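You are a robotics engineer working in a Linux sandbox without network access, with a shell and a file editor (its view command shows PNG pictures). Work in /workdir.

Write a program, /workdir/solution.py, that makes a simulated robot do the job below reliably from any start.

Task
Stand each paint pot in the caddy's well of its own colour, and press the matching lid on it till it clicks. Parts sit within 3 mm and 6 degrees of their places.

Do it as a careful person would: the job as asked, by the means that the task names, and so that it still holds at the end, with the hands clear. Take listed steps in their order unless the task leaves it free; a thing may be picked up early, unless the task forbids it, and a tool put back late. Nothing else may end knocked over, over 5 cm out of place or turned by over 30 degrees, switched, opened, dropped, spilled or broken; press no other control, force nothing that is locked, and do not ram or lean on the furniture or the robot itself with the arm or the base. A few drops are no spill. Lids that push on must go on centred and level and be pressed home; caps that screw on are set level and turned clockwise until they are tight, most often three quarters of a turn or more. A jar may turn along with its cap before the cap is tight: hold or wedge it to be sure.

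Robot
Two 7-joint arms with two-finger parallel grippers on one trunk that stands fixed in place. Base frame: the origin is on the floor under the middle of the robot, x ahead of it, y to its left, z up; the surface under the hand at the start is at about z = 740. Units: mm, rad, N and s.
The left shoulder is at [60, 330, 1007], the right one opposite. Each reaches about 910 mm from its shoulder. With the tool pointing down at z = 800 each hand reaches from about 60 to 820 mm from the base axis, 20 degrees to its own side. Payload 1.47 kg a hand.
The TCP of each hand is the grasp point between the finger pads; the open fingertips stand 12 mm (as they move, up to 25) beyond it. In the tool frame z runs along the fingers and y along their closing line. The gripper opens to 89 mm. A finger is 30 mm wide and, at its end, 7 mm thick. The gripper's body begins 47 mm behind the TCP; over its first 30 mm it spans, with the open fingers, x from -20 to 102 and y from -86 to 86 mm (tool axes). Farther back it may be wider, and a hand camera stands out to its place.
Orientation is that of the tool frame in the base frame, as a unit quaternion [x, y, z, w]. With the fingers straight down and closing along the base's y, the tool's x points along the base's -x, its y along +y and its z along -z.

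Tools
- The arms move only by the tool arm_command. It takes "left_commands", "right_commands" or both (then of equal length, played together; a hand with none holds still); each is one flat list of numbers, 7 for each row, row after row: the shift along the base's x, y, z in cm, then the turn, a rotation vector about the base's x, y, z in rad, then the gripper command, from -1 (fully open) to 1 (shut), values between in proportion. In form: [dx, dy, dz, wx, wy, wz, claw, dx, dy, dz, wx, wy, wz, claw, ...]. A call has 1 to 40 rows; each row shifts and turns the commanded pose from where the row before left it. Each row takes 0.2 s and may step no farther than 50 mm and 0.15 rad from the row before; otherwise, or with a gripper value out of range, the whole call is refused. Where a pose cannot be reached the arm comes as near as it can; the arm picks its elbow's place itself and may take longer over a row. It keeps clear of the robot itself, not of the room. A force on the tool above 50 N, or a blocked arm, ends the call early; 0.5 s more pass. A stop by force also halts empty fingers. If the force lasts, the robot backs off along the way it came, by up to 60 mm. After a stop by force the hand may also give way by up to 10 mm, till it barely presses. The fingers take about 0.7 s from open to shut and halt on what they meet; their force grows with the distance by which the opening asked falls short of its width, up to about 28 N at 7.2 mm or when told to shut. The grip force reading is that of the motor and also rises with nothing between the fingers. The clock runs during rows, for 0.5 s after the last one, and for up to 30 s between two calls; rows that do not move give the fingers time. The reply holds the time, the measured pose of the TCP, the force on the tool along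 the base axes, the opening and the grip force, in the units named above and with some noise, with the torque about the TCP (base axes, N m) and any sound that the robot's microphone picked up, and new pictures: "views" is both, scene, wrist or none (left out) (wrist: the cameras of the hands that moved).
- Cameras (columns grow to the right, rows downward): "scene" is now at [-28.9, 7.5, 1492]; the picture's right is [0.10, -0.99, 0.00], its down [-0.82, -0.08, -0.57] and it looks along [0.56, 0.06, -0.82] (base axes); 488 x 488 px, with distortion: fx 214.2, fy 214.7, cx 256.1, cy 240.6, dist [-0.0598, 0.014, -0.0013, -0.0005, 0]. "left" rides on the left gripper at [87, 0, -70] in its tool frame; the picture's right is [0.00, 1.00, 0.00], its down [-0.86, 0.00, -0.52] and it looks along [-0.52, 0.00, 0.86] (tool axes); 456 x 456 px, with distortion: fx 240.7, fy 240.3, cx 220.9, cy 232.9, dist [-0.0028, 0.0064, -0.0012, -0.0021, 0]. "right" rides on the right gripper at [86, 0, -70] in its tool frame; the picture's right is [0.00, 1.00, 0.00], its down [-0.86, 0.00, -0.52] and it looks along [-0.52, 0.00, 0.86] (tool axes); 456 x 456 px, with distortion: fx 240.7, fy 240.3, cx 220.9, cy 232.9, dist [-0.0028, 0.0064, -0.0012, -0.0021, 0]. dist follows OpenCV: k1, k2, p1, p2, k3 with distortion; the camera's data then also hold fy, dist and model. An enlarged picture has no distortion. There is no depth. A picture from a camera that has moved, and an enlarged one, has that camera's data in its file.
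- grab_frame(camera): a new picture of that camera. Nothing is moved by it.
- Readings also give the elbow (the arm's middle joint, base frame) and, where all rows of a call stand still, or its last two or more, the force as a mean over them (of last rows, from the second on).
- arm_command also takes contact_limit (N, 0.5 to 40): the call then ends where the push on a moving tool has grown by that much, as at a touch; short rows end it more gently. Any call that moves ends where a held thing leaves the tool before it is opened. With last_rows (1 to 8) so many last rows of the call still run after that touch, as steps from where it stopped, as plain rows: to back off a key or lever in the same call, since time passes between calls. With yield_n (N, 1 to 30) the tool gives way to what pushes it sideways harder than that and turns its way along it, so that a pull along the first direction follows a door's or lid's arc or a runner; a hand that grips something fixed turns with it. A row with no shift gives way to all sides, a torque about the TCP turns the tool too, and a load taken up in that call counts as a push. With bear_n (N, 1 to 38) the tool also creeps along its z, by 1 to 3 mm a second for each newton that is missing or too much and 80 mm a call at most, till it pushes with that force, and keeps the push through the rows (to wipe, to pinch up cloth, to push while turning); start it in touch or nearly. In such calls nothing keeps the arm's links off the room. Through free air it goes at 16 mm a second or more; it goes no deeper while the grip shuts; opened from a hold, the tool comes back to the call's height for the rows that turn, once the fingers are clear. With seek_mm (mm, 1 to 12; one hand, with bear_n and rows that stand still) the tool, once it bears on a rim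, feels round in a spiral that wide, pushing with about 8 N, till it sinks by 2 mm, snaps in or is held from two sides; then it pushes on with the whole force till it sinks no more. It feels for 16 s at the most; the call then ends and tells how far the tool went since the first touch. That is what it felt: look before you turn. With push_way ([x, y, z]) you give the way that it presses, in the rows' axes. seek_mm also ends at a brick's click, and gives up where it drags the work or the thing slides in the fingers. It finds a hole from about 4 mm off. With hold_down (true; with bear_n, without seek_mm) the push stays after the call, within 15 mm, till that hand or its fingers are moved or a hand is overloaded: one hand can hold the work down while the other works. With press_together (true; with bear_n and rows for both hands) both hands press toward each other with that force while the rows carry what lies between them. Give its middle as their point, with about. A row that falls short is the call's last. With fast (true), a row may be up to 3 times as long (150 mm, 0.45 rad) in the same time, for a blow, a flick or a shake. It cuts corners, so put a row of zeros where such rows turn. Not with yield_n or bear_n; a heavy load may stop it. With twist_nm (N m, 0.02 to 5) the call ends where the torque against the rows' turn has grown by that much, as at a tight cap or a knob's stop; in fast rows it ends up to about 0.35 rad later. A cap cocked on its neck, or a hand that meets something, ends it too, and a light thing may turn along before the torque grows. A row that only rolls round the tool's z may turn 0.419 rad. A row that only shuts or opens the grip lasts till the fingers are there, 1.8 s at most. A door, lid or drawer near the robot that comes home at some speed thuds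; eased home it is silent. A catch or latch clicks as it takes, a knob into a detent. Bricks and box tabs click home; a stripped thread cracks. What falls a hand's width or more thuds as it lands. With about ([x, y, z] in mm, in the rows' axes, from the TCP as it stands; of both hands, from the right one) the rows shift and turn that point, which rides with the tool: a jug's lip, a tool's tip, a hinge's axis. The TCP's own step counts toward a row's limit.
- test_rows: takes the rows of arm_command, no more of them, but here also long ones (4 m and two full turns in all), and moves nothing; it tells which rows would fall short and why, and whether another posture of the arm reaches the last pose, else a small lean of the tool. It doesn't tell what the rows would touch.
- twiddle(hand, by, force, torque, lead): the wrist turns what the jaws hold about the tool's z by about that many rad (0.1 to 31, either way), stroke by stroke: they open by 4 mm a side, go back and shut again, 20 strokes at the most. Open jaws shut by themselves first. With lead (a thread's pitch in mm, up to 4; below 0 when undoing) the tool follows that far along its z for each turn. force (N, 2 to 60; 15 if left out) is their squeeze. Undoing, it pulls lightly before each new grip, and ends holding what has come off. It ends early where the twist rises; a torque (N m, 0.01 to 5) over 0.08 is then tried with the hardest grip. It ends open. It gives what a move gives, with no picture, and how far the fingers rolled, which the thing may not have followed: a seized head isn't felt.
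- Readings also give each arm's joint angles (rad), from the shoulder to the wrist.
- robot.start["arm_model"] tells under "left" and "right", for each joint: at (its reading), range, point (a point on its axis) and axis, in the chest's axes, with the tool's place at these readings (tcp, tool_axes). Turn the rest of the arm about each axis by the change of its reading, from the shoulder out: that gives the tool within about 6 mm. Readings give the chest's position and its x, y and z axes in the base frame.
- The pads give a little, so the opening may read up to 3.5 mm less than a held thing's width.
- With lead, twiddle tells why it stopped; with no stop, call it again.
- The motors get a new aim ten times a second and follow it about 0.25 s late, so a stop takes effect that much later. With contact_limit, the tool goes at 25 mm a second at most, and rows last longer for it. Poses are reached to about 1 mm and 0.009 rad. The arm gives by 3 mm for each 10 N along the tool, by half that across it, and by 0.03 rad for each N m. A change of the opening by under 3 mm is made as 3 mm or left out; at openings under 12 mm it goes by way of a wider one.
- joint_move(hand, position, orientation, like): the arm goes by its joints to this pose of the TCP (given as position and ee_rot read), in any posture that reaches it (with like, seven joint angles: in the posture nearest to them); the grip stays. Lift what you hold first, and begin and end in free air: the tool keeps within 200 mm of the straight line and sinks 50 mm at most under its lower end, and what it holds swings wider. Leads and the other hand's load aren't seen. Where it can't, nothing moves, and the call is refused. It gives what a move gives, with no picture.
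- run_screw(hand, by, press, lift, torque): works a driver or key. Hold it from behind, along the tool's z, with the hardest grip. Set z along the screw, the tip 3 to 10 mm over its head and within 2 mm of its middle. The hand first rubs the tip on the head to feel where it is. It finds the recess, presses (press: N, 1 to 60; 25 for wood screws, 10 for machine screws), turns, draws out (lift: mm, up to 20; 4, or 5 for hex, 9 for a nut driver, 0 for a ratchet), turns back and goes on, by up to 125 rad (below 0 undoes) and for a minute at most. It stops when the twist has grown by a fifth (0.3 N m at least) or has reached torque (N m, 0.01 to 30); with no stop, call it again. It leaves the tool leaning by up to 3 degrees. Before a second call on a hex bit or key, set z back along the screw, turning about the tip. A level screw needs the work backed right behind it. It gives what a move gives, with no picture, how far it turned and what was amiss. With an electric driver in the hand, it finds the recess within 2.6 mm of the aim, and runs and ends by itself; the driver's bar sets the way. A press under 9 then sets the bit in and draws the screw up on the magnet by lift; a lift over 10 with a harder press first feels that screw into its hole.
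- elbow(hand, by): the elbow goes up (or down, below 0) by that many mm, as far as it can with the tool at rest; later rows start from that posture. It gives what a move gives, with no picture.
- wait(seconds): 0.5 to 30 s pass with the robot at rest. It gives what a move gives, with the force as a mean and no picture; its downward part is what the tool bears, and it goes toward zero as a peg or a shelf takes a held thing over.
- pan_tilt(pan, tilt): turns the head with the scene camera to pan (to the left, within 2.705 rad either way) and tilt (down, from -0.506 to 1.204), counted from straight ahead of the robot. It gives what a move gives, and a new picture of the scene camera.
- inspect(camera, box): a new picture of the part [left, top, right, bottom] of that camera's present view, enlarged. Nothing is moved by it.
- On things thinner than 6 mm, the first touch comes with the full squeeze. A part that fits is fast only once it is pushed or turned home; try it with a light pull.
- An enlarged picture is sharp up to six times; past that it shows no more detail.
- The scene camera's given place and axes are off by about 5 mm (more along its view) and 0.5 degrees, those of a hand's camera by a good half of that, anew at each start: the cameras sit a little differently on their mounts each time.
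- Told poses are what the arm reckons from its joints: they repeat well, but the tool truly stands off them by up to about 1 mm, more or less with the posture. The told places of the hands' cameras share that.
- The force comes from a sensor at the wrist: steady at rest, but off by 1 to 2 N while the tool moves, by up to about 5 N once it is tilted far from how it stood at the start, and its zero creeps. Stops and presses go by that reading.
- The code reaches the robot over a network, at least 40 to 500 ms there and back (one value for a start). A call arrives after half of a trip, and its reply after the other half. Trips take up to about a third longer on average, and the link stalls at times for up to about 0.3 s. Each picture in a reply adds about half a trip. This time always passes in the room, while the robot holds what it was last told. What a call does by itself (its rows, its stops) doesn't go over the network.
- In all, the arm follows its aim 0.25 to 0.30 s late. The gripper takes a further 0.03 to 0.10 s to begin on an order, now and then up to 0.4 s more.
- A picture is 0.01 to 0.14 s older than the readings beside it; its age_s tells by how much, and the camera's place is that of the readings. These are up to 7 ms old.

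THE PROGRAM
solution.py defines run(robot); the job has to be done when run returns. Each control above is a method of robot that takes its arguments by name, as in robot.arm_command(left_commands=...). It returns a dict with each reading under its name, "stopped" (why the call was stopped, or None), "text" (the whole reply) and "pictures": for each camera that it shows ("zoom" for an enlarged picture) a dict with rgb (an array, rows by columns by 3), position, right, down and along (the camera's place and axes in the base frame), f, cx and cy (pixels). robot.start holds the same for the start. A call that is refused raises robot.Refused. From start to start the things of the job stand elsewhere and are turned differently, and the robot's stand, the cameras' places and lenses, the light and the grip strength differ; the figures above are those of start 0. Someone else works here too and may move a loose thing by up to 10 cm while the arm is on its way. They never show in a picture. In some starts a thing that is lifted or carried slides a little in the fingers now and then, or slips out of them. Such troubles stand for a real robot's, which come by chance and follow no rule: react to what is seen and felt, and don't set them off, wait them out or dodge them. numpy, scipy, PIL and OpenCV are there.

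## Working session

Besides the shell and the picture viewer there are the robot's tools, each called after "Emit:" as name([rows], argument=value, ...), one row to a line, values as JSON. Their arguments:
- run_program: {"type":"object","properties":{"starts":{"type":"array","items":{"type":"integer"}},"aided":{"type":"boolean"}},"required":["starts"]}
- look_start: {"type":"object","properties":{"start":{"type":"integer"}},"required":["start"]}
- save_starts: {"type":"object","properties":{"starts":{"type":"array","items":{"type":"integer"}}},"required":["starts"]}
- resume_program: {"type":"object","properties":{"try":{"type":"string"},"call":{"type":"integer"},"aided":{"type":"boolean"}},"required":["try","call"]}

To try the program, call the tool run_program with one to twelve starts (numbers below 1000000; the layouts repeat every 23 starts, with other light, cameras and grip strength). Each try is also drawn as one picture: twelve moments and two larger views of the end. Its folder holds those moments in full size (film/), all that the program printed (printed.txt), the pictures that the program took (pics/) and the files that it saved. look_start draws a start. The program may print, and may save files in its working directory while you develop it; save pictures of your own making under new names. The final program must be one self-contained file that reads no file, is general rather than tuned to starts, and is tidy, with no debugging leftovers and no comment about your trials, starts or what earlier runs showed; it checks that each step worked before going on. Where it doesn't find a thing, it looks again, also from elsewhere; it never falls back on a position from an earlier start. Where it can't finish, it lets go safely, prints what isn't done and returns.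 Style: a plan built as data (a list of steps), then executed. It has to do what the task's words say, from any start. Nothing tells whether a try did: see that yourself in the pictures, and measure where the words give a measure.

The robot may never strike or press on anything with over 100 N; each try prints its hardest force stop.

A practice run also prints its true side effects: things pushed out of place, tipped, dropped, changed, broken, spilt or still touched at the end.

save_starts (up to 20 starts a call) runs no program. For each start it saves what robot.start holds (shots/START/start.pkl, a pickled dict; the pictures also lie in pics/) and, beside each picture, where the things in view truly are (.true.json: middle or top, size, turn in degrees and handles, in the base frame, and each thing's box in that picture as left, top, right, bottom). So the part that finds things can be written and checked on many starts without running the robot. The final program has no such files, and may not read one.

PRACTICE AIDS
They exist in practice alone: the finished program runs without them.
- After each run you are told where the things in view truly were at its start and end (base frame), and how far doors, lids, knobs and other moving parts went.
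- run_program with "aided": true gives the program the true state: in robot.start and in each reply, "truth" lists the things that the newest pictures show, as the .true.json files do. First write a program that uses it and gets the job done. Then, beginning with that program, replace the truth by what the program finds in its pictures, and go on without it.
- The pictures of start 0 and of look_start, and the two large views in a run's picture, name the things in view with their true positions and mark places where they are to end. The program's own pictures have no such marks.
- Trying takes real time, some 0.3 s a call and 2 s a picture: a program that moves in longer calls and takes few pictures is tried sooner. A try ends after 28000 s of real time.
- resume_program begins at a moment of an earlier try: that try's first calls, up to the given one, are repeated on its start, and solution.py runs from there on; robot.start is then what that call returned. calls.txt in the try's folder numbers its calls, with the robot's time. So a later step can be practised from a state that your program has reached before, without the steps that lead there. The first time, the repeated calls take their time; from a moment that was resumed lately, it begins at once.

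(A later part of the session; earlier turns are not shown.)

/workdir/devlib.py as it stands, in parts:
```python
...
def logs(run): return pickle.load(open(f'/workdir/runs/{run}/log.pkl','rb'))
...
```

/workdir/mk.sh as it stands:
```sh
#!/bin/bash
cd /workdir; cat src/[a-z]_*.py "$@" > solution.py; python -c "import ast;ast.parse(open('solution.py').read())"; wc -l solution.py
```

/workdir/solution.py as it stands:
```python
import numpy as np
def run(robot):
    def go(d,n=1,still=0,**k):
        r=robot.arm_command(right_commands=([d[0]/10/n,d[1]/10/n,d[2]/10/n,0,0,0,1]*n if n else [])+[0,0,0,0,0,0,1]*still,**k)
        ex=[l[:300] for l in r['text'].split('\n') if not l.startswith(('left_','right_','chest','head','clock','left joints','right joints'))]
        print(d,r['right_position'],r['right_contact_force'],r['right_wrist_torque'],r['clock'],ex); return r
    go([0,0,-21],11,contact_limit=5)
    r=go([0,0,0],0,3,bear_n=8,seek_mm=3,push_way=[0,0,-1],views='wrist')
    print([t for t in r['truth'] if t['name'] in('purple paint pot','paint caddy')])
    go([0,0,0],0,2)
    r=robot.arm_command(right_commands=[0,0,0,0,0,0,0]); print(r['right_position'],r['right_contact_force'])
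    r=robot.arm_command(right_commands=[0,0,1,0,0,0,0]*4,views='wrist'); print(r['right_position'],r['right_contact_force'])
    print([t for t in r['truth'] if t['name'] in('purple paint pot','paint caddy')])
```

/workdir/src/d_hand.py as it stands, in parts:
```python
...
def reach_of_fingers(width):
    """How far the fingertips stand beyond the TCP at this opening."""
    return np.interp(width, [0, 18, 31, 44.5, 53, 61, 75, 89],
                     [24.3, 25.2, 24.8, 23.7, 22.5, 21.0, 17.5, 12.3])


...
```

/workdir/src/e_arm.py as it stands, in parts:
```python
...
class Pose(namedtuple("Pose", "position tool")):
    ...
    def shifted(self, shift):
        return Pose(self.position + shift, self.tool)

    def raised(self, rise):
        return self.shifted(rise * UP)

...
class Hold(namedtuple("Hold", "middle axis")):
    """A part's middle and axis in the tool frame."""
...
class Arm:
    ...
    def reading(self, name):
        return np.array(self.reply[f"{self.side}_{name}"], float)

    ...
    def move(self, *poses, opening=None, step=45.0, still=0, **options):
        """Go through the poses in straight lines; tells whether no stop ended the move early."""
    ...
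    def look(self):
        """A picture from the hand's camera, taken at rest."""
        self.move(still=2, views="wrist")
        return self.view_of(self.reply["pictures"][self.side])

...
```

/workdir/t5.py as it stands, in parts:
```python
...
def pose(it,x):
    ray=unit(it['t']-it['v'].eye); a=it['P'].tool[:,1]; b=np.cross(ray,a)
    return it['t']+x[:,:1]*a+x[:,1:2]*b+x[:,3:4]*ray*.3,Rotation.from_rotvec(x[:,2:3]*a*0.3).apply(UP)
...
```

```bash
cd /workdir; cat src/f_room.py src/g_job.py; cat dev_hook.py; cat cal.py held.py devlib.py
```

```text
# ----------------------------------------------------------------------------- what stands where

class Room:
    """The caddy, the parts and whatever else takes up space on the table."""

    LOW, HIGH, STEP = (150, -800), (1150, 800), 4.0

    def __init__(self):
        self.caddy = None
        self.loose = {}       # parts that lie about, with how they were last seen
        self.seated = set()   # parts that are in their places
        self.clutter = []     # (height, map of the distance to other things that are so high)

    def seat(self, part, caddy=None):
        """Where the part's middle belongs."""
        return (caddy or self.caddy).well(part.colour) + SEAT_HEIGHT[part.kind] * UP

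    def seated_hulls(self, caddy):
        return [hull_of(part, self.seat(part, caddy)) for part in self.seated]

    def map_clutter(self, views):
        """Chart the other things.  Broad bright ones count as boards that lean back, like the leaflet."""
        outline = np.vstack([middle + 48 * heading(np.arange(12) * np.pi / 6)[:, :2]
                             for middle in WELLS.values()])
        known = [np.vstack([self.caddy.place(outline) - depth * UP for depth in (0, 26)])]
        known += self.seated_hulls(self.caddy)
        known += [hull_of(part, seen.middle, seen.axis, 4) for part, seen in self.loose.items()]
        views = [view.without(known) for view in views]
        grid = plane_grid(self.LOW, self.HIGH, TABLE, self.STEP)
        pixels = [view.project(grid) for view in views]
        light = np.max([sample(v.rgb.max(-1) * v.open, p) for v, p in zip(views, pixels)], 0)
        bare = seen_from_above(views, grid, "table") > 0.3

        def solid(mask, width):
            return cv2.morphologyEx(np.uint8(mask), cv2.MORPH_OPEN, np.ones((width, width)))

        taken = solid(~bare & (light > 0), 3)
        tall = solid(cv2.blur(np.float32(taken & (light > 0.7 * np.median(light[bare]))), (5, 5)) > 0.5, 18)
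        layers = [(25, taken)] + [(height + 30, tall & np.roll(tall, int(height / 2 / self.STEP), 0))
                                  for height in range(25, 250, 30)]
        self.clutter = [(TABLE + height, self.STEP * cv2.distanceTransform(1 - mask, cv2.DIST_L2, 5))
                        for height, mask in layers]

    def clearance(self, points, ignore=None):
        """The least gap between these points and the things on the table."""
        flat, height = points[:, :2], points[:, 2]
        gaps = [np.maximum(self.caddy.distance(points), height - CADDY_TOP)]
        stands = {part: (self.seat(part), UP) for part in self.seated}
        stands.update({part: seen[:2] for part, seen in self.loose.items()})
        for part, (middle, axis) in stands.items():
            if part != ignore:
                hull = hull_of(part, middle, axis, 0)
                radius = np.linalg.norm((hull - middle)[:, :2], axis=1).max()
                gaps.append(np.maximum(np.linalg.norm(flat - middle[:2], axis=1) - radius,
                                       height - hull[:, 2].max()))
        cells = (np.clip(flat, self.LOW, np.subtract(self.HIGH, 8)) - self.LOW)[:, ::-1] / self.STEP
        gaps += [np.maximum(sample(distance, cells), height - top) for top, distance in self.clutter]
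        return np.min(gaps)

# ----------------------------------------------------------------------------- the job

class Job:
    def __init__(self, robot):
        self.robot = robot
        self.arms = {side: Arm(robot, side) for side in ("left", "right")}
        self.room = Room()
        self.head_pictures = []
        self.head_shift = np.zeros(3)   # from where the head sees things to where the hands do
        self.closed = set()             # colours whose lids have clicked

    # ---- getting about

    def rest(self, keep=None):
        """Put the arms, except one, out of the way, in a known posture."""
        for arm in self.arms.values():
            if arm is keep or arm.resting:
                continue
            arm.rise()
            if arm.pose.position[2] < arm.rest.position[2] - 20:
                self.travel(arm, arm.rest)
            if abs(arm.reading("joint angles") - REST_JOINTS).max() > 0.6:
                arm.reply = self.robot.joint_move(
                    hand=arm.side, position=arm.rest.position.tolist(), like=REST_JOINTS,
                    orientation=Rotation.from_matrix(arm.rest.tool).as_quat().tolist())
            arm.resting = True

    def travel(self, arm, goal, **options):
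        """Go to a pose above the things on the table, on a way that keeps off the tall ones."""
        arm.rise()
        start, points = arm.pose, arm.points()
        turn = Rotation.from_matrix(goal.tool @ start.tool.T).as_rotvec()

        def on_way(share, detour):
            position = start.position + share * (goal.position - start.position)
            return Pose(position + detour * (1 - abs(2 * share - 1)),
                        Rotation.from_rotvec(share * turn).as_matrix() @ start.tool)

        def risk(detour):
            swept = np.vstack([on_way(share, detour).place(points) for share in np.arange(0.1, 1, 0.1)])
            return max(6 - self.room.clearance(swept), 0) + np.linalg.norm(detour) / 100

        detour = min((np.array([-back, 0, up]) for back in (0, 50, 120) for up in (0, 10, 60)), key=risk)
        via = [on_way(0.5, detour)] if detour.any() else []
        arm.go(*via, goal, step=25 if arm.load else 45, **options)

    def best_azimuth(self, arm, hold, middle, width, ignore):
        """From which side the hand best holds a part there: (cost, azimuth)."""
        points, choices = hand_points(width), [(np.inf, 0.0)]
        for swing in np.arange(-5, 6) * 15 * DEG:
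            azimuth = arm.facing(middle) + swing
            pose = hold.pose(middle, azimuth)
            if arm.reaches(pose) and arm.reaches(pose.raised(70)):
                tight = max(7 - self.room.clearance(pose.place(points), ignore), 0)
                choices.append((tight ** 2 / 4 + abs(swing) * 2, azimuth))
        return min(choices)

    # ---- looking

    def photograph(self):
        """Take enlarged pictures of the whole table with the head's camera."""
        self.rest()
        whole = View(self.robot.pan_tilt(pan=0, tilt=0.85)["pictures"]["scene"], (0, 0))
        self.head_pictures = []
        for xs in ((260, 640), (580, 970)):
            for ys in ((-600, -170), (-230, 230), (170, 600)):
                corners = whole.project(np.array([(x, y, TABLE) for x in xs for y in ys]))
                box = whole.box_round((corners.min(0) + corners.max(0)) / 2, np.ptp(corners, axis=0).max() / 2)
                self.head_pictures.append(self.robot.inspect(camera="scene", box=box)["pictures"]["zoom"])

    def head_views(self):
        tint = np.median([table_tint(picture) for picture in self.head_pictures], axis=0)
        return [View({**picture, "position": picture["position"] + self.head_shift}, tint)
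                for picture in self.head_pictures]

    def take_stock(self):
        """Find the caddy, the loose parts and the other things in the head's pictures."""
        room, views = self.room, self.head_views()
        room.caddy = self.find_caddy(views, (300, -400), (900, 400))
        room.loose = {}
        for colour in WELLS:
            for kind in SHAPES:
                part = Part(colour, kind)
                if part in room.seated:
                    continue
                spots = patches(views, colour, TABLE + part.shape.height / 2, (230, -640), (1000, 640))
                seen = [fit_part([most_central(views, spot)], part, standing_near(spot), [8, 8])
                        for spot in spots if room.caddy.distance(spot) > 0]
                best = max(seen, key=lambda sighting: sighting.score, default=None)
                if best and best.score > CONVINCING[kind]:
                    room.loose[part] = best
        room.map_clutter(views)

    def find_caddy(self, views, low, high, guess=None):
        """Fit the caddy from a guess, or else search a box of the table for it."""
        for caddy in [guess] * (guess is not None) + [None]:
            caddy = caddy or spot_caddy(views, low, high)
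            for _ in range(2):
                shown = [view.without(self.room.seated_hulls(caddy)) for view in views]
                caddy, _, agree = fit_caddy(shown, caddy)
            if agree >= 50:
                return caddy
        raise Setback("the caddy isn't to be seen")

    def true_camera(self, side):
        """Find how the hand's camera sits on its mount, from three views of the caddy."""
        arm, views = self.arms[side], []
        self.rest(keep=arm)
        middle = self.room.caddy.place((0, 0))
        facing = arm.facing(middle)
        for swing, tilt, beyond, height in ((0, 30, 0, 200), (-70, 0, 60, 170), (70, 0, 60, 170)):
            tool = lean(facing + swing * DEG, tilt * DEG)
            pose = Pose(middle + height * UP + tool @ (beyond - 87, 0, 70), tool)
            while not arm.reaches(pose) and pose.position[0] > 300:
                pose = pose.shifted(-10 * heading(facing))
            self.travel(arm, pose)
            views.append(arm.look())
        caddy = spot_caddy(views[:1], middle[:2] - 130, middle[:2] + 130)
        caddy, mount, agree = fit_caddy(views, caddy, true_mount=True)
        if agree < 500 or abs(mount[:3]).max() > 16:
            raise Setback(f"the {side} camera's views of the caddy don't agree")
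        arm.mount = mount
        offset = caddy.place((0, 0)) - middle
        if np.linalg.norm(offset) < 30:
            self.head_shift += offset
        self.room.caddy = caddy

    # ---- handling

    def choose_grip(self, part, start, end):
        """The arm and the hold that suit both places best."""
        choices = []
        for arm in self.arms.values():
            for tilt in np.arange(0, 50, 5) * DEG:
                hold = Hold.planned(part, tilt)
                cost = (self.best_azimuth(arm, hold, start, part.width + 16, part)[0]
                        + self.best_azimuth(arm, hold, end, part.width + 8, part)[0]
                        + tilt * 8 + 0.7 * arm.resting)
                choices.append((cost, arm, hold))
        cost, arm, hold = min(choices, key=lambda choice: choice[0])
        if cost == np.inf:
            raise Setback(f"{part} is out of reach")
        return arm, hold

    def pick(self, arm, part, hold):
        """Look at the part from high and from close till it is steady, then grip and lift it."""
        self.rest(keep=arm)
        opening, seen = part.width + 16, self.room.loose[part]
        for look in range(6):
            grasp = hold.pose(seen.middle, self.best_azimuth(arm, hold, seen.middle, opening, part)[1])
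            foot = seen.middle[2] - part.shape.height / 2
            if look % 2 == 0:
                rise = max(CARRY_FLOOR + 10 - foot, 50) - GRIP_RISE[part.kind]
                self.travel(arm, grasp.raised(rise), opening=opening)
            else:
                arm.go(grasp.raised(part.shape.height + 8 - GRIP_RISE[part.kind]), step=20)
            before, seen = seen, fit_part([arm.look()], part, standing_near(seen.middle), [8, 8])
            if seen.score < CONVINCING[part.kind]:
                raise Setback(f"{part} isn't where it was")
            self.room.loose[part] = seen
            if look % 2 and np.linalg.norm(seen.middle - before.middle) < 2.5:
                break
        else:
            raise Setback(f"{part} doesn't stand still")
        grasp = grasp.shifted(seen.middle - before.middle)
        arm.move(grasp, step=4, contact_limit=4)
        if arm.pose.position[2] > grasp.position[2] + 3.5:
            raise Setback(f"something is in the way of the fingers at {part}")
        arm.move(opening=0)
        if not -3.5 < arm.reading("width") - part.width < 2:
            arm.move(opening=opening)
            raise Setback(f"the fingers missed {part}")
        arm.load = part, Hold(arm.pose.local(seen.middle) * (1, 0, 1), seen.axis @ arm.pose.tool)
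        del self.room.loose[part]
        arm.rise()

    def lower(self, arm, home, entry):
        """Let the load down to this pose, giving way to what it meets; tells how far it fell short."""
        arm.go(home.raised(entry + 5), step=15, still=1)
        free, aim = arm.reading("contact_force"), home.raised(-2)
        for _ in range(4):
            arm.move(aim, step=2, contact_limit=5)
            short = arm.pose.position[2] - home.position[2]
            if short < 2:
                break
            push = (arm.reading("contact_force") - free) * (1, 1, 0)
            aim = aim.shifted(np.clip(0.15 * push, -0.8, 0.8))
        return short

    def release(self, arm):
        part, arm.load = arm.load[0], None
        arm.move(opening=part.width + 8)

    def deliver(self, arm):
        """Bring the load over its place, measure it and the caddy there, and set it in."""
        room, part = self.room, arm.load[0]
        for _ in range(5):
            seat, hold = room.seat(part), arm.load[1]
            azimuth = self.best_azimuth(arm, hold, seat, part.width + 8, part)[1]
            rise = CARRY_FLOOR + part.shape.height / 2 - seat[2]
            self.travel(arm, hold.pose(seat - 35 * heading(azimuth), azimuth).raised(rise))
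            view = arm.look()
            arm.check_hold(view)
            hold = arm.load[1]
            view = view.without([arm.pose.place(hull_of(part, *hold))])
            room.caddy = self.find_caddy([view], np.subtract(room.caddy[:2], 130),
                                         np.add(room.caddy[:2], 130), room.caddy)
            if np.linalg.norm(room.seat(part) - seat) > 6:
                continue
            home = hold.pose(room.seat(part), azimuth)
            arm.go(home.raised(rise), step=20)
            if self.lower(arm, home, ENTRY[part.kind]) < ENTRY[part.kind] - 4:
                self.release(arm)
                arm.rise()
                return
        raise Setback(f"{part} doesn't go into its place")

    def place(self, part):
        if part not in self.room.loose:
            raise Setback(f"{part} isn't to be seen")
        arm, hold = self.choose_grip(part, self.room.loose[part].middle, self.room.seat(part))
        self.pick(arm, part, hold)
        self.deliver(arm)
        seat = self.room.seat(part)
        seen = fit_part([arm.look()], part, gripped_near(seat, UP, lean(arm.facing(seat), 0)),
                        [2, 2, 2, 0.04], 0.2, pull=0.02)
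        self.room.seated.add(part)
        return arm

    def stand_pot(self, colour):
        self.place(Part(colour, "pot"))

    def lay_lid(self, colour):
        self.place(Part(colour, "lid"))

    def press_lid(self, colour):
        """Press the lid's middle with the edge of the shut fingertips till it clicks."""
        lid = Part(colour, "lid")
        top = self.room.seat(lid) + lid.shape.height / 2 * UP
        choices = []
        for arm in self.arms.values():
            for tilt in np.arange(10, 50, 5) * DEG:
                tip = Hold(np.array([-15, 0, reach_of_fingers(0)]), np.array([np.sin(tilt), 0, -np.cos(tilt)]))
                cost, azimuth = self.best_azimuth(arm, tip, top, 0, lid)
                choices.append((cost + 8 * tilt + 10 * arm.resting, arm, tip.pose(top, azimuth)))
        _, arm, touch = min(choices, key=lambda choice: choice[0])
        self.rest(keep=arm)
        self.travel(arm, touch.raised(12), opening=0, still=2)
        arm.move(touch.raised(-4), step=2, contact_limit=4)
        if abs(arm.pose.position[2] - touch.position[2]) > 3.5:
            raise Setback(f"{lid} doesn't lie on its pot")
        clicks = arm.clicks
        for force in (26, 38):
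            arm.move(still=3, bear_n=force, push_way=[0, 0, -1])
            if arm.clicks > clicks:
                self.closed.add(colour)
                break
        arm.go(touch.raised(25), step=15)
        if colour not in self.closed:
            raise Setback(f"{lid} didn't click")

    def recover(self):
        for arm in self.arms.values():
            if arm.load:
                self.release(arm)
        self.photograph()
        self.take_stock()


ORDER = ["yellow", "orange", "red", "purple", "blue", "green"]   # as the leaflet has it
PLAN = ([("photograph",), ("take_stock",), ("true_camera", "left"), ("true_camera", "right"), ("take_stock",)]
        + [("stand_pot", colour) for colour in ORDER]
        + [(step, colour) for colour in ORDER for step in ("lay_lid", "press_lid")]
        + [("rest",)])


def run(robot):
    job = Job(robot)
    for step, *arguments in PLAN:
        for attempt in range(4):
            try:
                if attempt:
                    job.recover()
                getattr(job, step)(*arguments)
                break
            except Setback as setback:
                print(f"Setback: {setback}.")


# ---- development hooks
import pickle as _pk, time as _tm, traceback as _tb
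np.set_printoptions(precision=1,suppress=True,linewidth=220)
_F=open('dev.txt','w'); _T={}; _N=[0]; _PICS=[]
def _log(*a): print(_N[0],*a,file=_F,flush=True)
class _Proxy:
    def __init__(s,r): s._r=r; s.start=r.start; s.Refused=r.Refused
    def __getattr__(s,n):
        def f(**k):
            r=getattr(s._r,n)(**k); _N[0]+=1
            for t in r.get('truth') or []: _T[t['name']]=t
            for cam,p in r['pictures'].items(): _PICS.append((_N[0],cam,p,dict(_T),{q:r.get(q) for q in r if q.endswith(('position','ee_rot','width'))}))
            if n in('arm_command','joint_move'):
                h=k.get('hand') or ('left' if 'left_commands' in k else 'right')
                ex=[l[:110] for l in r['text'].split('\n') if not l.startswith(('left_','right_','chest','head','clock','left joints','right joints'))]
                _log(' ',h[0],n[0],len(k.get(h+'_commands',[]))//7,[q for q in k if q in('contact_limit','bear_n')] or '',r[h+'_position'],'F',r[h+'_contact_force'],'w',r[h+'_width'],'t',r['clock'],ex or '',r[h+'_joint angles'] if n[0]=='j' else '')
            return r
        return f
def _truth(part):
    t=_T.get(part.colour+(' paint pot' if part.kind=='pot' else ' pot lid')); return t and (np.array(t['centre']),t['tilt'])
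_fp=fit_part
def fit_part(views,part,*a,**k):
    s=_fp(views,part,*a,**k); t=_truth(part)
    if views[0].eye[2]<1300: _log('FIT',part,len(a[1]),s.middle,'lean %.1f'%np.degrees(np.arccos(min(s.axis[2],1))),'score %.2f'%s.score,*(('err',s.middle-t[0],t[1]) if t else ()))
    return s
_fc=fit_caddy
def fit_caddy(*a,**k):
    r=_fc(*a,**k); _log('CADDY',np.array(r[0])*[1,1,57.3],r[2],r[1]); return r
def _wrap(name):
    f=getattr(Job,name)
    def g(s,*a,**k):
        if name not in('lower','choose_grip'): _log('==',name,*[x for x in a if isinstance(x,str)])
        r=f(s,*a,**k)
        if name=='lower': _log('SHORT %.1f'%r)
        if name=='choose_grip': _log('GRIP',r[0].side,round(r[1].tilt/DEG))
        if name=='take_stock': _log('STOCK',{p.colour[:3]+p.kind[0]:round(float(v.score),2) for p,v in s.room.loose.items()},s.head_shift)
        return r
    setattr(Job,name,g)
for _n in('stand_pot','lay_lid','press_lid','true_camera','take_stock','recover','lower','choose_grip'): _wrap(_n)
_init=Setback.__init__
def _si(s,m): _log('SETBACK',m); _init(s,m)
Setback.__init__=_si
_run=run
def run(robot):
    try: _run(_Proxy(robot))
    except Exception: _log(_tb.format_exc()); raise
    finally: _pk.dump(_PICS,open('log.pkl','wb'))
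from devlib import *
import glob,os
ns=build(*[os.path.basename(f)[:-3] for f in sorted(glob.glob('/workdir/src/[a-z]_*.py'))]); globals().update(ns)
np.set_printoptions(precision=2,suppress=True,linewidth=200)
def part_of(name): return Part(name.split()[0],'lid' if 'lid' in name else 'pot')
def name_of(p): return p.colour+(' paint pot' if p.kind=='pot' else ' pot lid')
def draw(v,part,s,box=60,scale=5):
    c=v.project(s.middle); x0,y0=(c-box).astype(int)
    M=np.float32([[scale,0,-x0*scale+(scale-1)/2],[0,scale,-y0*scale+(scale-1)/2]])
    im=cv2.warpAffine(v.picture['rgb'],M,(int(2*box*scale),)*2,flags=cv2.INTER_CUBIC)
    for P,o,se in contours(v.eye,part.shape,s.middle[None],s.axis[None]):
        if se[0]:
            for p in v.project(P[0]): cv2.circle(im,tuple((M@[*p,1]).round().astype(int).tolist()),1,(255,255,255) if o[0] else (0,0,0),-1)
    return im
class Run:
    """pictures of a dev run, with each hand's calibration"""
    def __init__(s,run):
        s.L=logs(run); s.cal={}; s.by={}; last=None
        for n,cam,pic,T,R in s.L:
            if cam in('left','right'): last=(cam,R)
            s.by[n]=(cam,pic,T,last)
        for h in('left','right'):
            E=[e for e in s.L if e[1]==h][:3]
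            if len(E)<3: continue
            tint=table_tint(E[0][2]); V=[s.mk(e[2],h,e[4],tint,np.zeros(6),.8) for e in E]; p=E[0][2]; c=p['position']+p['along']*0
            cad=spot_caddy(V[:1],c[:2]-130,c[:2]+130); cad,m,_=fit_caddy(V,cad,True); s.cal[h]=(tint,m); s.caddy=cad
    def pose(s,h,R): return Pose(np.array(R[h+'_position']),Rotation.from_quat(R[h+'_ee_rot']).as_matrix())
    def mk(s,pic,h,R,tint,m,blur):
        P=s.pose(h,R); return View(pic,tint,m,blur).without([P.place(c) for c in hand_bodies(R[h+'_width'])[2:]])
    def view(s,n,blur=None):
        cam,pic,T,(h,R)=s.by[n]; return s.mk(pic,h,R,*s.cal[h],blur or (1.5 if cam=='zoom' else .8)),s.pose(h,R),T
from cal import *
import re
def items(runs=()):
    out=[]; D=pickle.load(open('cal.pkl','rb'))
    for s in (2,4,6,9):
        for e in logs(f'008_start{s}'):
            if e['label']=='held' and e['width']>20:
                P=Pose(np.array(e['pose'][0]),Rotation.from_quat(e['pose'][1]).as_matrix())
                v=View(e['pic'],*D[s][e['hand']][:2],blur=1.5).without([P.place(c) for c in hand_bodies(e['width'])[2:]]); T=e['truth'][e['name']]
                out.append(dict(v=v,p=part_of(e['name']),t=np.array(T['centre']),P=P,tilt=T['tilt'],id=(s,e['name'])))
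    for run in runs:
        r=Run(run); lines=open(f'runs/{run}/dev.txt').read().split('\n')
        for l in lines:
            m=re.match(r'(\d+) FIT the (\w+) (\w+) 4',l)
            if m and r.by[int(m[1])][0]=='zoom':
                v,P,T=r.view(int(m[1])); p=Part(m[2],m[3]); T=T[name_of(p)]
                out.append(dict(v=v,p=p,t=np.array(T['centre']),P=P,tilt=T['tilt'],id=(run,int(m[1]))))
    for it in out: it['t']-=it['P'].tool[:,1]*((it['t']-it['P'].position)@it['P'].tool[:,1])
    return out
import pickle,numpy as np,cv2,time
from PIL import Image
def build(*parts):
    ns={}; exec(''.join(open(f'/workdir/src/{p}.py').read() for p in parts),ns); return ns
def logs(run): return pickle.load(open(f'/workdir/runs/{run}/log.pkl','rb'))
def montage(ims,cols,out='/workdir/m.png',size=None):
    ims=[Image.fromarray(np.asarray(i,np.uint8)) for i in ims]
    if size: ims=[i.resize((size,size),Image.LANCZOS) for i in ims]
    w=max(i.width for i in ims); h=max(i.height for i in ims)
    W=Image.new('RGB',(w*cols,h*((len(ims)+cols-1)//cols)))
    for k,i in enumerate(ims): W.paste(i,((k%cols)*w,(k//cols)*h))
    W.save(out)
```

View /workdir/start0/pics/000_scene.png

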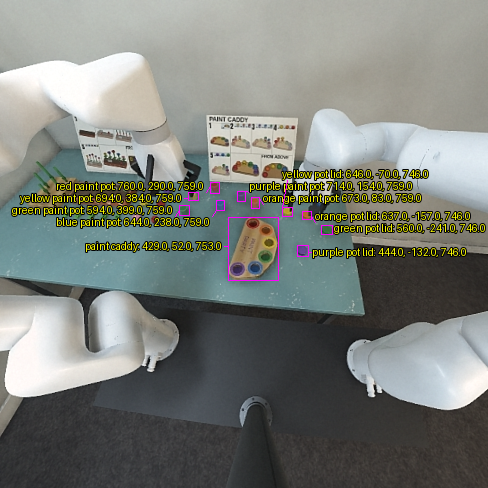

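```bash
cd /workdir; ls runs runs/010_start5 runs/010_start5/film | head -70; cat runs/010_start5/printed.txt; sed -n 1,110p runs/010_start5/dev.txt | cut -c1-170
```

```text
runs:
003_start0
004_start0
005_start1
006_start1
007_start0
008_start2
008_start4
008_start6
008_start9
009_start0
009_start1
009_start3
009_start5
009_start7
009_start8
010_start5
011_start5

runs/010_start5:
calls.txt
dev.txt
film
film.png
log.pkl
pics
printed.txt
solution.py

runs/010_start5/film:
00_0s.png
01_26s.png
02_66s.png
03_89s.png
04_129s.png
05_164s.png
06_229s.png
07_272s.png
08_374s.png
09_417s.png
10_509s.png
11_548s.png
Setback: the orange lid isn't where it was.
Setback: the purple lid doesn't go into its place.
Setback: the purple lid isn't to be seen.
Setback: the purple lid isn't to be seen.
Setback: the purple lid isn't to be seen.
Setback: the purple lid doesn't lie on its pot.
Setback: the purple lid doesn't lie on its pot.
Setback: the purple lid doesn't lie on its pot.
1   l j 0  [329.8, 478.3, 949.3] F [0.0, 0.0, 0.1] w 88.7 t 4.0  [-0.496, -0.55, -0.007, 2.597, -0.005, 1.093, -0.503]
2   r j 0  [330.2, -478.8, 949.5] F [-0.5, 0.1, 0.5] w 88.7 t 7.0  [-0.494, -0.543, -0.009, 2.59, -0.003, 1.1, -0.503]
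9 == take_stock
9 CADDY [655.4 -37.5 357.6] 700 []
9 CADDY [655.4 -37.5 357.6] 699 []
9 STOCK {'redp': 1.14, 'redl': 1.23, 'orap': 1.07, 'oral': 1.24, 'yelp': 1.0, 'yell': 1.24, 'grep': 0.99, 'grel': 1.12, 'blup': 1.04, 'blul': 1.15, 'purp': 1.09, 'purl': 
9 == true_camera left
10   l a 13  [621.6, -16.2, 862.9] F [0.2, 0.3, 0.3] w 88.7 t 16.5  
11   l a 2  [621.0, -15.5, 862.6] F [-0.1, 0.1, 0.2] w 88.7 t 17.4  
12   l a 10  [661.2, -11.7, 866.0] F [-0.1, 0.1, 0.0] w 88.7 t 20.4  
13   l a 2  [660.9, -11.9, 865.7] F [-0.2, 0.0, 0.1] w 88.7 t 21.4  
14   l a 18  [634.4, -55.1, 865.5] F [0.0, -0.1, -0.2] w 88.7 t 25.8  
15   l a 2  [634.5, -55.0, 865.5] F [-0.1, -0.1, 0.0] w 88.7 t 26.7  
15 CADDY [654.  -39.5 357.8] 1205 [ 2.6 -1.2 -0.1  0.   0.  -0. ]
15 == true_camera right
16   l a 14  [329.6, 478.7, 949.6] F [0.1, -0.2, 0.1] w 88.7 t 31.4  
17   r a 12  [618.5, -58.0, 862.4] F [0.2, 0.0, 0.5] w 88.7 t 34.4  
18   r a 2  [617.8, -57.8, 862.6] F [-0.2, -0.2, 0.2] w 88.7 t 35.4  
19   r a 10  [634.5, -20.4, 865.8] F [0.1, 0.3, -0.2] w 88.7 t 38.4  
20   r a 2  [634.5, -20.5, 865.7] F [-0.1, 0.4, -0.2] w 88.7 t 39.3  
21   r a 18  [656.8, -65.8, 865.0] F [-0.2, 0.1, 0.1] w 88.7 t 43.7  
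22   r a 2  [656.6, -65.3, 865.0] F [-0.4, 0.0, 0.0] w 88.7 t 44.7  
22 CADDY [653.3 -39.5 357.6] 1162 [ 2.1 -3.6  3.3  0.  -0.  -0. ]
22 == take_stock
22 CADDY [653.3 -39.5 357.6] 703 []
22 CADDY [653.3 -39.5 357.6] 699 []
22 STOCK {'redp': 1.14, 'redl': 1.23, 'orap': 1.07, 'oral': 1.24, 'yelp': 1.0, 'yell': 1.24, 'grep': 0.99, 'grel': 1.12, 'blup': 1.04, 'blul': 1.15, 'purp': 1.09, 'purl':
22 == stand_pot yellow
22 GRIP left 0
23   r a 12  [331.0, -478.2, 950.1] F [-0.2, 0.0, 0.3] w 88.7 t 55.4  
24   l a 10  [587.2, 142.6, 839.6] F [-0.2, -0.1, 0.2] w 51.9 t 58.9  
25   l a 2  [587.4, 141.5, 838.5] F [-0.1, -0.1, 0.2] w 51.9 t 60.6  
25 FIT the yellow pot 2 [585.5 139.3 759. ] lean 0.0 score 0.96 err [-0.5 -0.7  0. ] 0
26   l a 2  [585.4, 139.4, 810.6] F [0.0, 0.1, 0.1] w 51.9 t 61.9  
27   l a 2  [585.4, 139.4, 810.9] F [0.0, 0.0, 0.3] w 51.9 t 62.9  
27 FIT the yellow pot 2 [586.1 138.9 759. ] lean 0.0 score 0.89 err [ 0.1 -1.1  0. ] 0
28   l a 8 ['contact_limit'] [586.6, 138.4, 781.5] F [0.1, -0.4, 0.8] w 51.9 t 65.3  
29   l a 1  [586.3, 138.6, 781.2] F [-0.2, 0.0, 0.5] w 36.0 t 66.4  
30   l a 5  [585.8, 138.6, 845.2] F [-0.1, 0.1, -0.2] w 36.0 t 68.0  
31   l a 5  [592.3, 23.0, 845.3] F [0.3, -0.1, -0.6] w 36.0 t 69.7  
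32   l a 2  [592.3, 23.1, 845.1] F [0.0, 0.1, -0.1] w 36.0 t 70.7  
33 FIT the yellow pot 4 [591.1  22.7 822.5] lean 0.5 score 0.57 err [ 0.1 -0.3 -0.5] 0
33 CADDY [653.6 -39.4 357.8] 273 []
33 CADDY [653.6 -39.4 357.8] 273 []
34   l a 2  [624.1, 6.1, 845.5] F [0.1, -0.2, 0.1] w 36.0 t 72.4  
35   l a 4  [622.9, 6.3, 813.0] F [-0.2, 0.2, -0.4] w 36.0 t 73.8  
36   l a 11 ['contact_limit'] [624.3, 5.7, 792.9] F [-1.1, 0.3, 2.1] w 36.0 t 76.6  
36 SHORT -0.8
37   l a 1  [624.1, 5.7, 791.8] F [0.0, -0.1, 0.3] w 44.4 t 77.5  
38   l a 3  [624.5, 6.5, 828.3] F [0.0, 0.2, 0.1] w 44.4 t 78.7  
39   l a 2  [624.4, 6.4, 828.0] F [0.0, 0.2, 0.2] w 44.4 t 79.7  
39 FIT the yellow pot 4 [623.    5.6 770.2] lean 1.0 score 0.63 err [ 0.  -0.4 -0.8] 0
39 == stand_pot orange
39 GRIP left 0
40   l a 8  [718.5, 305.9, 839.0] F [-0.1, -0.9, 0.1] w 51.6 t 83.3  
41   l a 2  [718.8, 307.6, 838.8] F [-0.1, 0.0, 0.1] w 51.6 t 84.3  
41 FIT the orange pot 2 [713.9 305.8 759. ] lean 0.0 score 0.95 err [-0.1 -1.2  0. ] 0
42   l a 2  [713.6, 305.5, 810.6] F [0.1, -0.1, 0.3] w 51.6 t 85.5  
43   l a 2  [713.6, 305.5, 810.8] F [0.0, 0.0, 0.1] w 51.6 t 86.5  
43 FIT the orange pot 2 [713.8 306.1 759. ] lean 0.0 score 0.92 err [-0.2 -0.9  0. ] 0
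44   l a 8 ['contact_limit'] [714.8, 307.1, 781.0] F [0.2, 0.1, 0.3] w 51.6 t 88.9  
45   l a 1  [714.7, 307.1, 780.7] F [0.0, 0.1, 0.4] w 36.0 t 90.0  
46   l a 5  [714.0, 306.3, 844.7] F [-0.1, 0.2, -0.7] w 36.0 t 91.6  
47   l a 15  [537.3, 2.7, 844.5] F [0.2, 0.1, -0.3] w 36.0 t 95.3  
48   l a 2  [537.1, 2.5, 844.7] F [-0.2, -0.1, -0.3] w 36.0 t 96.2  
49 FIT the orange pot 4 [536.8   1.8 822.4] lean 0.5 score 0.60 err [-0.2 -1.2 -0.6] 0
49 CADDY [653.4 -39.7 357.8] 211 []
49 CADDY [653.4 -39.7 357.8] 211 []
50   l a 2  [565.1, -18.1, 845.5] F [-0.1, -0.2, -0.1] w 36.0 t 98.1  
51   l a 4  [565.3, -16.9, 811.4] F [0.0, 0.1, -0.2] w 36.0 t 99.5  
52   l a 11 ['contact_limit'] [565.5, -18.4, 792.8] F [0.2, 0.4, 0.9] w 36.0 t 102.2  
52 SHORT -0.5
53   l a 1  [565.2, -18.5, 792.5] F [0.0, 0.1, 0.1] w 44.1 t 103.2  
54   l a 3  [565.1, -18.4, 828.0] F [0.1, 0.1, -0.1] w 44.1 t 104.4  
55   l a 2  [565.1, -18.6, 827.7] F [-0.1, 0.1, 0.0] w 44.1 t 105.4  
55 FIT the orange pot 4 [564.6 -18.3 770.2] lean 1.6 score 0.65 err [-0.4 -0.3 -0.8] 0
55 == stand_pot red
55 GRIP left 0
56   l a 7  [725.6, 203.7, 837.7] F [0.3, 0.1, 0.1] w 51.9 t 108.9  
57   l a 2  [725.2, 203.3, 838.2] F [-0.2, 0.0, 0.1] w 51.9 t 109.8  
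57 FIT the red pot 2 [721.7 202.6 759. ] lean 0.0 score 1.01 err [-0.3 -0.4  0. ] 0
58   l a 2  [722.0, 203.0, 810.2] F [-0.1, 0.0, 0.2] w 51.9 t 111.0  
59   l a 2  [722.1, 202.8, 810.6] F [0.0, 0.0, 0.1] w 51.9 t 112.0  
59 FIT the red pot 2 [722.2 202.9 759. ] lean 0.0 score 1.01 err [ 0.2 -0.1  0. ] 0
60   l a 8 ['contact_limit'] [721.8, 202.8, 780.9] F [-0.1, 0.1, 0.3] w 51.9 t 114.4  
61   l a 1  [721.8, 202.8, 781.1] F [-0.1, 0.1, 0.2] w 35.7 t 116.1  
62   l a 5  [721.2, 202.7, 844.5] F [0.0, -0.1, -0.6] w 35.7 t 117.7  
63   l a 14  [514.6, -56.5, 845.0] F [-0.6, 0.3, -0.1] w 35.7 t 121.2  
64   l a 2  [514.5, -56.5, 844.8] F [-0.3, 0.0, -0.4] w 35.7 t 122.2  
65 FIT the red pot 4 [513.9 -57.3 822.6] lean 0.0 score 0.58 err [-0.1 -1.3 -0.4] 0
65 CADDY [653.4 -40.2 357.9] 145 []
65 CADDY [653.4 -40.2 357.9] 138 []
66   l a 2  [540.9, -79.0, 845.1] F [0.1, 0.0, -0.1] w 35.7 t 124.0  
67   l a 4  [540.6, -78.9, 812.3] F [-0.2, -0.2, -0.4] w 35.7 t 125.3  
68   l a 11 ['contact_limit'] [541.2, -78.6, 793.2] F [-0.5, 0.5, 3.1] w 35.7 t 128.1  
68 SHORT 0.0
69   l a 1  [541.3, -78.5, 790.9] F [-0.1, -0.1, 0.3] w 44.4 t 129.1  
70   l a 3  [540.7, -78.2, 827.2] F [-0.1, -0.1, -0.2] w 44.4 t 130.3  
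71   l a 2  [540.7, -78.3, 828.2] F [0.1, -0.3, 0.5] w 44.4 t 131.4  
71 FIT the red pot 4 [541.1 -79.6 770.6] lean 0.4 score 0.68 err [ 0.1 -0.6 -0.4] 0
71 == stand_pot purple
71 GRIP right 15
72   l a 14  [330.6, 477.8, 949.1] F [-0.1, 0.1, 0.2] w 44.4 t 136.9  
73   r a 14  [405.3, 92.3, 842.2] F [-0.2, 0.0, -0.1] w 51.9 t 141.2  
74   r a 2  [404.2, 93.1, 841.1] F [-0.2, 0.5, 0.6] w 51.9 t 142.9  
74 FIT the purple pot 2 [404.9  91.4 759. ] lean 0.0 score 1.04 err [-1.1 -0.6  0. ] 0
75   r a 2  [404.3, 90.7, 813.8] F [-0.3, 0.4, 0.5] w 51.9 t 144.2  
76   r a 2  [404.6, 90.5, 814.1] F [-0.3, 0.4, 0.3] w 51.9 t 145.1  
76 FIT the purple pot 2 [405.2  91.2 759. ] lean 0.0 score 1.03 err [-0.8 -0.8  0. ] 0
77   r a 8 ['contact_limit'] [404.6, 91.0, 784.1] F [-0.3, 0.7, 0.5] w 51.9 t 147.5  
```

```bash
cd /workdir; grep -n -A7 "== press_lid" runs/010_start5/dev.txt | cut -c1-190 | head -64; cat runs/011_start5/printed.txt | cut -c1-400 | head -20; python -c "
from cal import *
L=logs('010_start5'); T=L[-1][3]; print(T['red paint pot']); print(T['red pot lid']); print(T['paint caddy']); print(list(T))"
```

```text
203:141 == press_lid yellow
204-142   r a 4  [631.1, 10.9, 834.5] F [-0.2, 0.2, 0.6] w 0.0 t 254.2  
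205-143   r a 9 ['contact_limit'] [631.6, 11.6, 821.6] F [0.0, 0.3, 0.8] w 0.0 t 256.6 ['stopped in row 9 (right hand): the force on the tool changed by as much as was asked; the commanded p
206-144   r a 3 ['bear_n'] [632.3, 12.3, 820.8] F [-7.3, -5.1, 21.8] w 0.0 t 257.8  
207-145   r a 3 ['bear_n'] [632.1, 12.3, 819.8] F [-14.5, -10.7, 36.8] w 0.0 t 259.0 ['heard: snap'] 
208-146   r a 2  [629.4, 9.6, 820.4] F [-0.2, 0.5, 0.5] w 0.0 t 259.9  
209-147   r a 2  [631.4, 11.6, 846.8] F [0.0, 0.4, 0.3] w 0.0 t 260.9  
210-147 == lay_lid orange
--
250:176 == press_lid orange
251-177   r a 4  [572.4, -13.2, 834.2] F [-0.4, 0.3, 0.3] w 0.0 t 303.3  
252-178   r a 9 ['contact_limit'] [573.7, -12.3, 821.5] F [-0.4, -0.3, 0.9] w 0.0 t 305.8 ['stopped in row 9 (right hand): the force on the tool changed by as much as was asked; the commande
253-179   r a 3 ['bear_n'] [574.0, -11.5, 820.2] F [-8.6, -4.4, 22.9] w 0.0 t 306.9 ['heard: snap'] 
254-180   r a 2  [572.2, -15.0, 832.0] F [-0.5, 0.2, 0.4] w 0.0 t 307.9  
255-181   r a 1  [573.0, -12.7, 846.0] F [-0.5, 0.4, 0.7] w 0.0 t 308.7  
256-181 == lay_lid red
257-181 GRIP right 0
--
280:197 == press_lid red
281-198   r a 4  [549.2, -75.0, 834.6] F [-0.1, 0.3, 0.0] w 0.0 t 333.3  
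282-199   r a 9 ['contact_limit'] [549.4, -74.5, 821.6] F [-0.5, 0.1, 1.1] w 0.0 t 335.7 ['stopped in row 9 (right hand): the force on the tool changed by as much as was asked; the commanded
283-200   r a 3 ['bear_n'] [550.1, -74.9, 819.9] F [-9.7, -5.5, 23.4] w 0.0 t 336.8 ['heard: snap'] 
284-201   r a 2  [548.2, -74.8, 833.0] F [0.1, 0.2, 0.2] w 0.0 t 337.8  
285-202   r a 1  [549.1, -75.2, 847.0] F [-0.1, 0.4, 0.1] w 0.0 t 338.6  
286-202 == lay_lid purple
287-202 GRIP right 30
--
386:282 == press_lid purple
387-283   r a 16  [770.2, -85.1, 833.6] F [-0.4, 0.3, 0.7] w 0.0 t 424.2  
388-284   r a 8 ['contact_limit'] [770.2, -84.9, 832.1] F [0.0, -0.2, 0.5] w 0.0 t 425.7 ['stopped in row 5 (right hand): the force on the tool changed by as much as was asked; the commanded
389-284 SETBACK the purple lid doesn't lie on its pot
390-284 == recover
391-285   r a 14  [330.2, -478.0, 949.6] F [-0.3, 0.2, 0.4] w 0.0 t 429.3  
392-292 == take_stock
393-292 CADDY [652.2 -39.4 357.8] 370 []
--
396:292 == press_lid purple
397-293   r a 16  [770.6, -84.9, 834.7] F [-0.1, 0.2, 0.9] w 0.0 t 437.4  
398-294   r a 9 ['contact_limit'] [770.7, -84.4, 830.4] F [-0.3, 0.4, 0.7] w 0.0 t 439.1 ['stopped in row 6 (right hand): the force on the tool changed by as much as was asked; the commanded
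399-294 SETBACK the purple lid doesn't lie on its pot
400-294 == recover
401-295   r a 14  [328.6, -480.2, 950.3] F [0.2, 0.4, 0.5] w 0.0 t 442.8  
402-302 == take_stock
403-302 CADDY [652.2 -39.4 357.8] 368 []
--
406:302 == press_lid purple
407-303   r a 16  [771.9, -84.8, 833.2] F [-0.3, -0.1, 1.0] w 0.0 t 450.5  
408-304   r a 8 ['contact_limit'] [771.2, -84.6, 828.6] F [0.1, 0.4, 0.7] w 0.0 t 452.3 ['stopped in row 6 (right hand): the force on the tool changed by as much as was asked; the commanded 
409-304 SETBACK the purple lid doesn't lie on its pot
410-304 == recover
411-305   r a 1  [771.1, -85.7, 832.3] F [-0.2, -0.1, 0.4] w 0.0 t 453.1  
412-306   r a 14  [328.7, -478.9, 948.9] F [-0.6, -0.6, -0.1] w 0.0 t 456.5  
413-313 == take_stock
--
417:313 == press_lid purple
418-314   r a 16  [771.6, -85.6, 835.3] F [-0.4, 0.0, 0.4] w 0.0 t 464.4  
419-315   r a 9 ['contact_limit'] [770.9, -84.7, 822.5] F [0.2, 0.0, 1.5] w 0.0 t 466.9 ['stopped in row 9 (right hand): the force on the tool changed by as much as was asked; the commanded 
420-316   r a 3 ['bear_n'] [772.0, -84.0, 821.7] F [-6.7, -3.3, 18.9] w 0.0 t 468.1  
421-317   r a 3 ['bear_n'] [773.6, -83.1, 821.0] F [-13.1, -4.8, 34.0] w 0.0 t 469.3 ['heard: snap'] 
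422-318   r a 2  [768.0, -86.2, 821.0] F [0.7, 0.7, 5.1] w 0.0 t 470.2  
423-319   r a 2  [769.4, -85.0, 843.2] F [0.0, 0.1, 0.2] w 0.0 t 471.4  
424-320   r a 1  [770.4, -85.3, 847.3] F [-0.2, -0.3, 0.2] w 0.0 t 472.1  
--
450:337 == press_lid blue
[0, 0, -21] [763.3, -87.8, 808.2] [-0.9, 0.3, 0.0] [-0.02, 0.0, -0.01] 161.3 ["stopped in row 8 (right hand): the force on the tool changed by as much as was asked; the commanded pose now lies on the row's line, as far along as the tool got"]
[0, 0, 0] [762.3, -88.0, 796.3] [-0.6, 0.2, 0.7] [0.04, -0.03, 0.0] 164.4 ['the right tool went since the first touch: [-1.0, -0.5, -12.0]', 'stopped in row 3 (right hand): it sank and bears again, or is held from two sides; the commanded pose is now the measured one']
[{'name': 'paint caddy', 'centre': [654.0, -39.0, 753.0], 'size': [291.0, 156.0, 26.0], 'yaw': -2.0, 'tilt': 0, 'foot_top_z': [740.0, 766.0]}, {'name': 'purple paint pot', 'centre': [765.0, -88.0, 771.0], 'size': [36.0, 36.0, 38.0], 'yaw': 131.0, 'tilt': 1, 'foot_top_z': [752.0, 790.0]}]
[0, 0, 0] [762.4, -87.9, 796.3] [-0.8, -0.1, 0.6] [0.01, -0.06, 0.0] 165.4 []
[762.4, -87.9, 796.2] [-0.3, 0.1, 0.4]
[762.4, -87.8, 835.6] [-0.2, 0.4, 0.1]
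[{'name': 'paint caddy', 'centre': [654.0, -39.0, 753.0], 'size': [291.0, 156.0, 26.0], 'yaw': -2.0, 'tilt': 0, 'foot_top_z': [740.0, 766.0]}, {'name': 'purple paint pot', 'centre': [765.0, -87.0, 771.0], 'size': [36.0, 36.0, 38.0], 'yaw': 131.0, 'tilt': 0, 'foot_top_z': [752.0, 790.0]}]
{'name': 'red paint pot', 'centre': [541.0, -79.0, 771.0], 'size': [36.0, 36.0, 38.0], 'yaw': 22.0, 'tilt': 0, 'foot_top_z': [752.0, 790.0]}
{'name': 'red pot lid', 'centre': [541.0, -79.0, 788.0], 'size': [43.0, 43.0, 12.0], 'yaw': 128.0, 'tilt': 0, 'foot_top_z': [782.0, 794.0]}
{'name': 'paint caddy', 'centre': [654.0, -39.0, 753.0], 'size': [291.0, 156.0, 26.0], 'yaw': -2.0, 'tilt': 0, 'foot_top_z': [740.0, 766.0]}
['paint caddy', 'red paint pot', 'orange paint pot', 'yellow paint pot', 'green paint pot', 'blue paint pot', 'purple paint pot', 'red pot lid', 'orange pot lid', 'yellow pot lid', 'green pot lid', 'blue pot lid', 'purple pot lid', 'pink daisy head', 'painted ladybird', 'leaf pair', 'leaflet', 'red rose head', 'purple bud head', 'blue star flower head', 'yellow daisy head']
```

```bash
cd /workdir; cat > x_press.py <<'EOF'

def run(robot):
    np.set_printoptions(precision=1,suppress=True,linewidth=200)
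    start=robot.start
    class R: pass
    arm=Arm.__new__(Arm); arm.robot=robot; arm.side='right'; arm.reply=start; arm.opening=0; arm.load=None; arm.clicks=0
    p=arm.pose; az=np.arctan2(p.tool[1,0],p.tool[0,0]); print(p.position,az)
    top=np.array([622.6,5.7,795.0])
    for tilt,x in ((0,0),(10,-15),(25,-15)):
        tip=Hold(np.array([x,0,reach_of_fingers(0)]),np.array([np.sin(tilt*DEG),0,-np.cos(tilt*DEG)]))
        touch=tip.pose(top,az)
        arm.go(touch.raised(12),opening=0,still=2)
        arm.move(touch.raised(-4),step=2,contact_limit=4)
        c=arm.pose; print('tilt',tilt,'contact',c.position-touch.position)
        for f in (26,38):
            arm.move(still=3,bear_n=f,push_way=[0,0,-1]); print(f,arm.pose.position-c.position,arm.reading('contact_force'),arm.reading('wrist_torque')*100,arm.clicks,arm.reply['stopped'])
        arm.move(still=2); print('still',arm.pose.position-c.position,arm.reading('contact_force'))
        for k in range(4):
            arm.reply=robot.arm_command(right_commands=[0,0,-0.1,0,0,0,1]+[0,0,0,0,0,0,1]*2); print('row',arm.pose.position-c.position,arm.reading('contact_force'),arm.reply['stopped'])
            if arm.reply['stopped']: break
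        arm.go(touch.raised(25),step=15)
        print([ (t['name'],t['centre']) for t in arm.look() and arm.reply['truth'] if 'cad' in t['name'] or 'yellow pot' in t['name']])
EOF
./mk.sh x_press.py
```

```text
930 solution.py
```

Emit:
resume_program(try="010_start5", call=141, aided=true)

```text
start 5: the program crashed; ended at 266 s after 13 calls; force stops 0; side effects: none; picture: runs/012_start5/film.png
truly, at the start (base frame, mm): paint caddy middle [654.0, -39.0, 753.0], turned -2.0 degrees; red paint pot middle [722.0, 203.0, 759.0], turned 52.0 degrees; orange paint pot middle [714.0, 307.0, 759.0], turned -48.0 degrees; yellow paint pot middle [586.0, 140.0, 759.0], turned -128.0 degrees; green paint pot middle [593.0, 274.0, 759.0], turned 89.0 degrees; blue paint pot middle [470.0, 355.0, 759.0], turned 121.0 degrees; purple paint pot middle [406.0, 92.0, 759.0], turned 163.0 degrees; red pot lid middle [687.0, -225.0, 746.0], turned 103.0 degrees; orange pot lid middle [639.0, -301.0, 746.0], turned -140.0 degrees; yellow pot lid middle [549.0, -220.0, 746.0], turned -153.0 degrees; green pot lid middle [420.0, -56.0, 746.0], turned 154.0 degrees; blue pot lid middle [368.0, -203.0, 746.0], turned 64.0 degrees; purple pot lid middle [725.0, 113.0, 746.0], turned -115.0 degrees; leaf pair middle [533.0, 600.0, 746.0], turned 9.0 degrees; leaf pair middle [533.0, 665.0, 746.0], turned -4.0 degrees; pink daisy head middle [538.0, 505.0, 751.0], turned -90.0 degrees
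truly, at the end (base frame, mm): paint caddy middle [654.0, -39.0, 753.0], turned -2.0 degrees; red paint pot middle [541.0, -78.0, 771.0], turned 21.0 degrees; orange paint pot middle [565.0, -18.0, 771.0], turned -80.0 degrees; yellow paint pot middle [623.0, 7.0, 771.0], turned -139.0 degrees; green paint pot middle [593.0, 274.0, 759.0], turned 89.0 degrees; blue paint pot middle [663.0, 117.0, 758.0], turned 60.0 degrees; purple paint pot middle [762.0, -89.0, 777.0], turned 125.0 degrees; red pot lid middle [687.0, -225.0, 746.0], turned 103.0 degrees; orange pot lid middle [639.0, -301.0, 746.0], turned -140.0 degrees; yellow pot lid middle [623.0, 7.0, 788.0], turned -135.0 degrees; green pot lid middle [420.0, -56.0, 746.0], turned 154.0 degrees; blue pot lid middle [368.0, -203.0, 746.0], turned 64.0 degrees; purple pot lid middle [796.0, 124.0, 746.0], turned -122.0 degrees; leaflet middle [925.0, -25.0, 873.0], turned -88.0 degrees; leaf pair middle [533.0, 600.0, 746.0], turned 9.0 degrees; pink daisy head middle [538.0, 505.0, 751.0], turned -90.0 degrees
[621.9   5.5 827. ] 0.5384658954419911
tilt 0 contact [ 0.5 -0.8  0.1]
26 [ 0.2  0.5 -0.6] [-9.  -6.6 23.6] [-27.  32.   3.] 0 None
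38 [ 0.1  0.5 -1.8] [-15.9 -11.2  37.3] [-50.  54.   1.] 1 None
still [ 0.1  0.6 -1.8] [-15.6 -11.1  37.1]
row [ 0.1  0.6 -1.8] [-15.6 -10.5  38.4] None
row [ 0.1  0.7 -1.9] [-16.5 -10.8  39.6] None
row [ 0.2  0.8 -1.9] [-17.1 -11.4  41.2] None
row [ 0.3  0.9 -1.9] [-17.9 -12.   42.5] None
Traceback (most recent call last):
  File "solution.py", line 930, in run
    print([ (t['name'],t['centre']) for t in arm.look() and arm.reply['truth'] if 'cad' in t['name'] or 'yellow pot' in t['name']])
                                             ~~~~~~~~^^
  File "solution.py", line 551, in look
    return self.view_of(self.reply["pictures"][self.side])
           ~~~~~~~~~~~~^^^^^^^^^^^^^^^^^^^^^^^^^^^^^^^^^^^
  File "solution.py", line 543, in view_of
    if self.tint is None:
       ^^^^^^^^^
AttributeError: 'Arm' object has no attribute 'tint'
```

```bash
cd /workdir; cat > x_press.py <<'EOF'

def run(robot):
    np.set_printoptions(precision=1,suppress=True,linewidth=200)
    start=robot.start
    arm=Arm.__new__(Arm); arm.robot=robot; arm.side='right'; arm.reply=start; arm.opening=0; arm.load=None; arm.clicks=0
    p=arm.pose; az=np.arctan2(p.tool[1,0],p.tool[0,0]); print(p.position,az)
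    top=np.array([622.6,5.7,795.0])
    for tilt,x,g in ((0,0,0.3),(10,-15,0.5),(30,-15,0.3)):
        tip=Hold(np.array([x,0,reach_of_fingers(0)]),np.array([np.sin(tilt*DEG),0,-np.cos(tilt*DEG)]))
        touch=tip.pose(top,az)
        arm.go(touch.raised(12),opening=0,still=2)
        arm.move(touch.raised(-4),step=2,contact_limit=4)
        c=arm.pose; print('tilt',tilt,'contact',c.position-touch.position)
        for k in range(14):
            f=arm.reading('contact_force')
            if f[2]>45: break
            ok=arm.move(arm.pose.shifted(g*f*(1,1,0)-min(5,(48-f[2])*0.4)*UP),still=2); print(arm.pose.position-c.position,arm.reading('contact_force'),arm.clicks,ok)
            if not ok: break
        arm.go(touch.raised(25),step=15)
EOF
./mk.sh x_press.py
```

```text
927 solution.py
```

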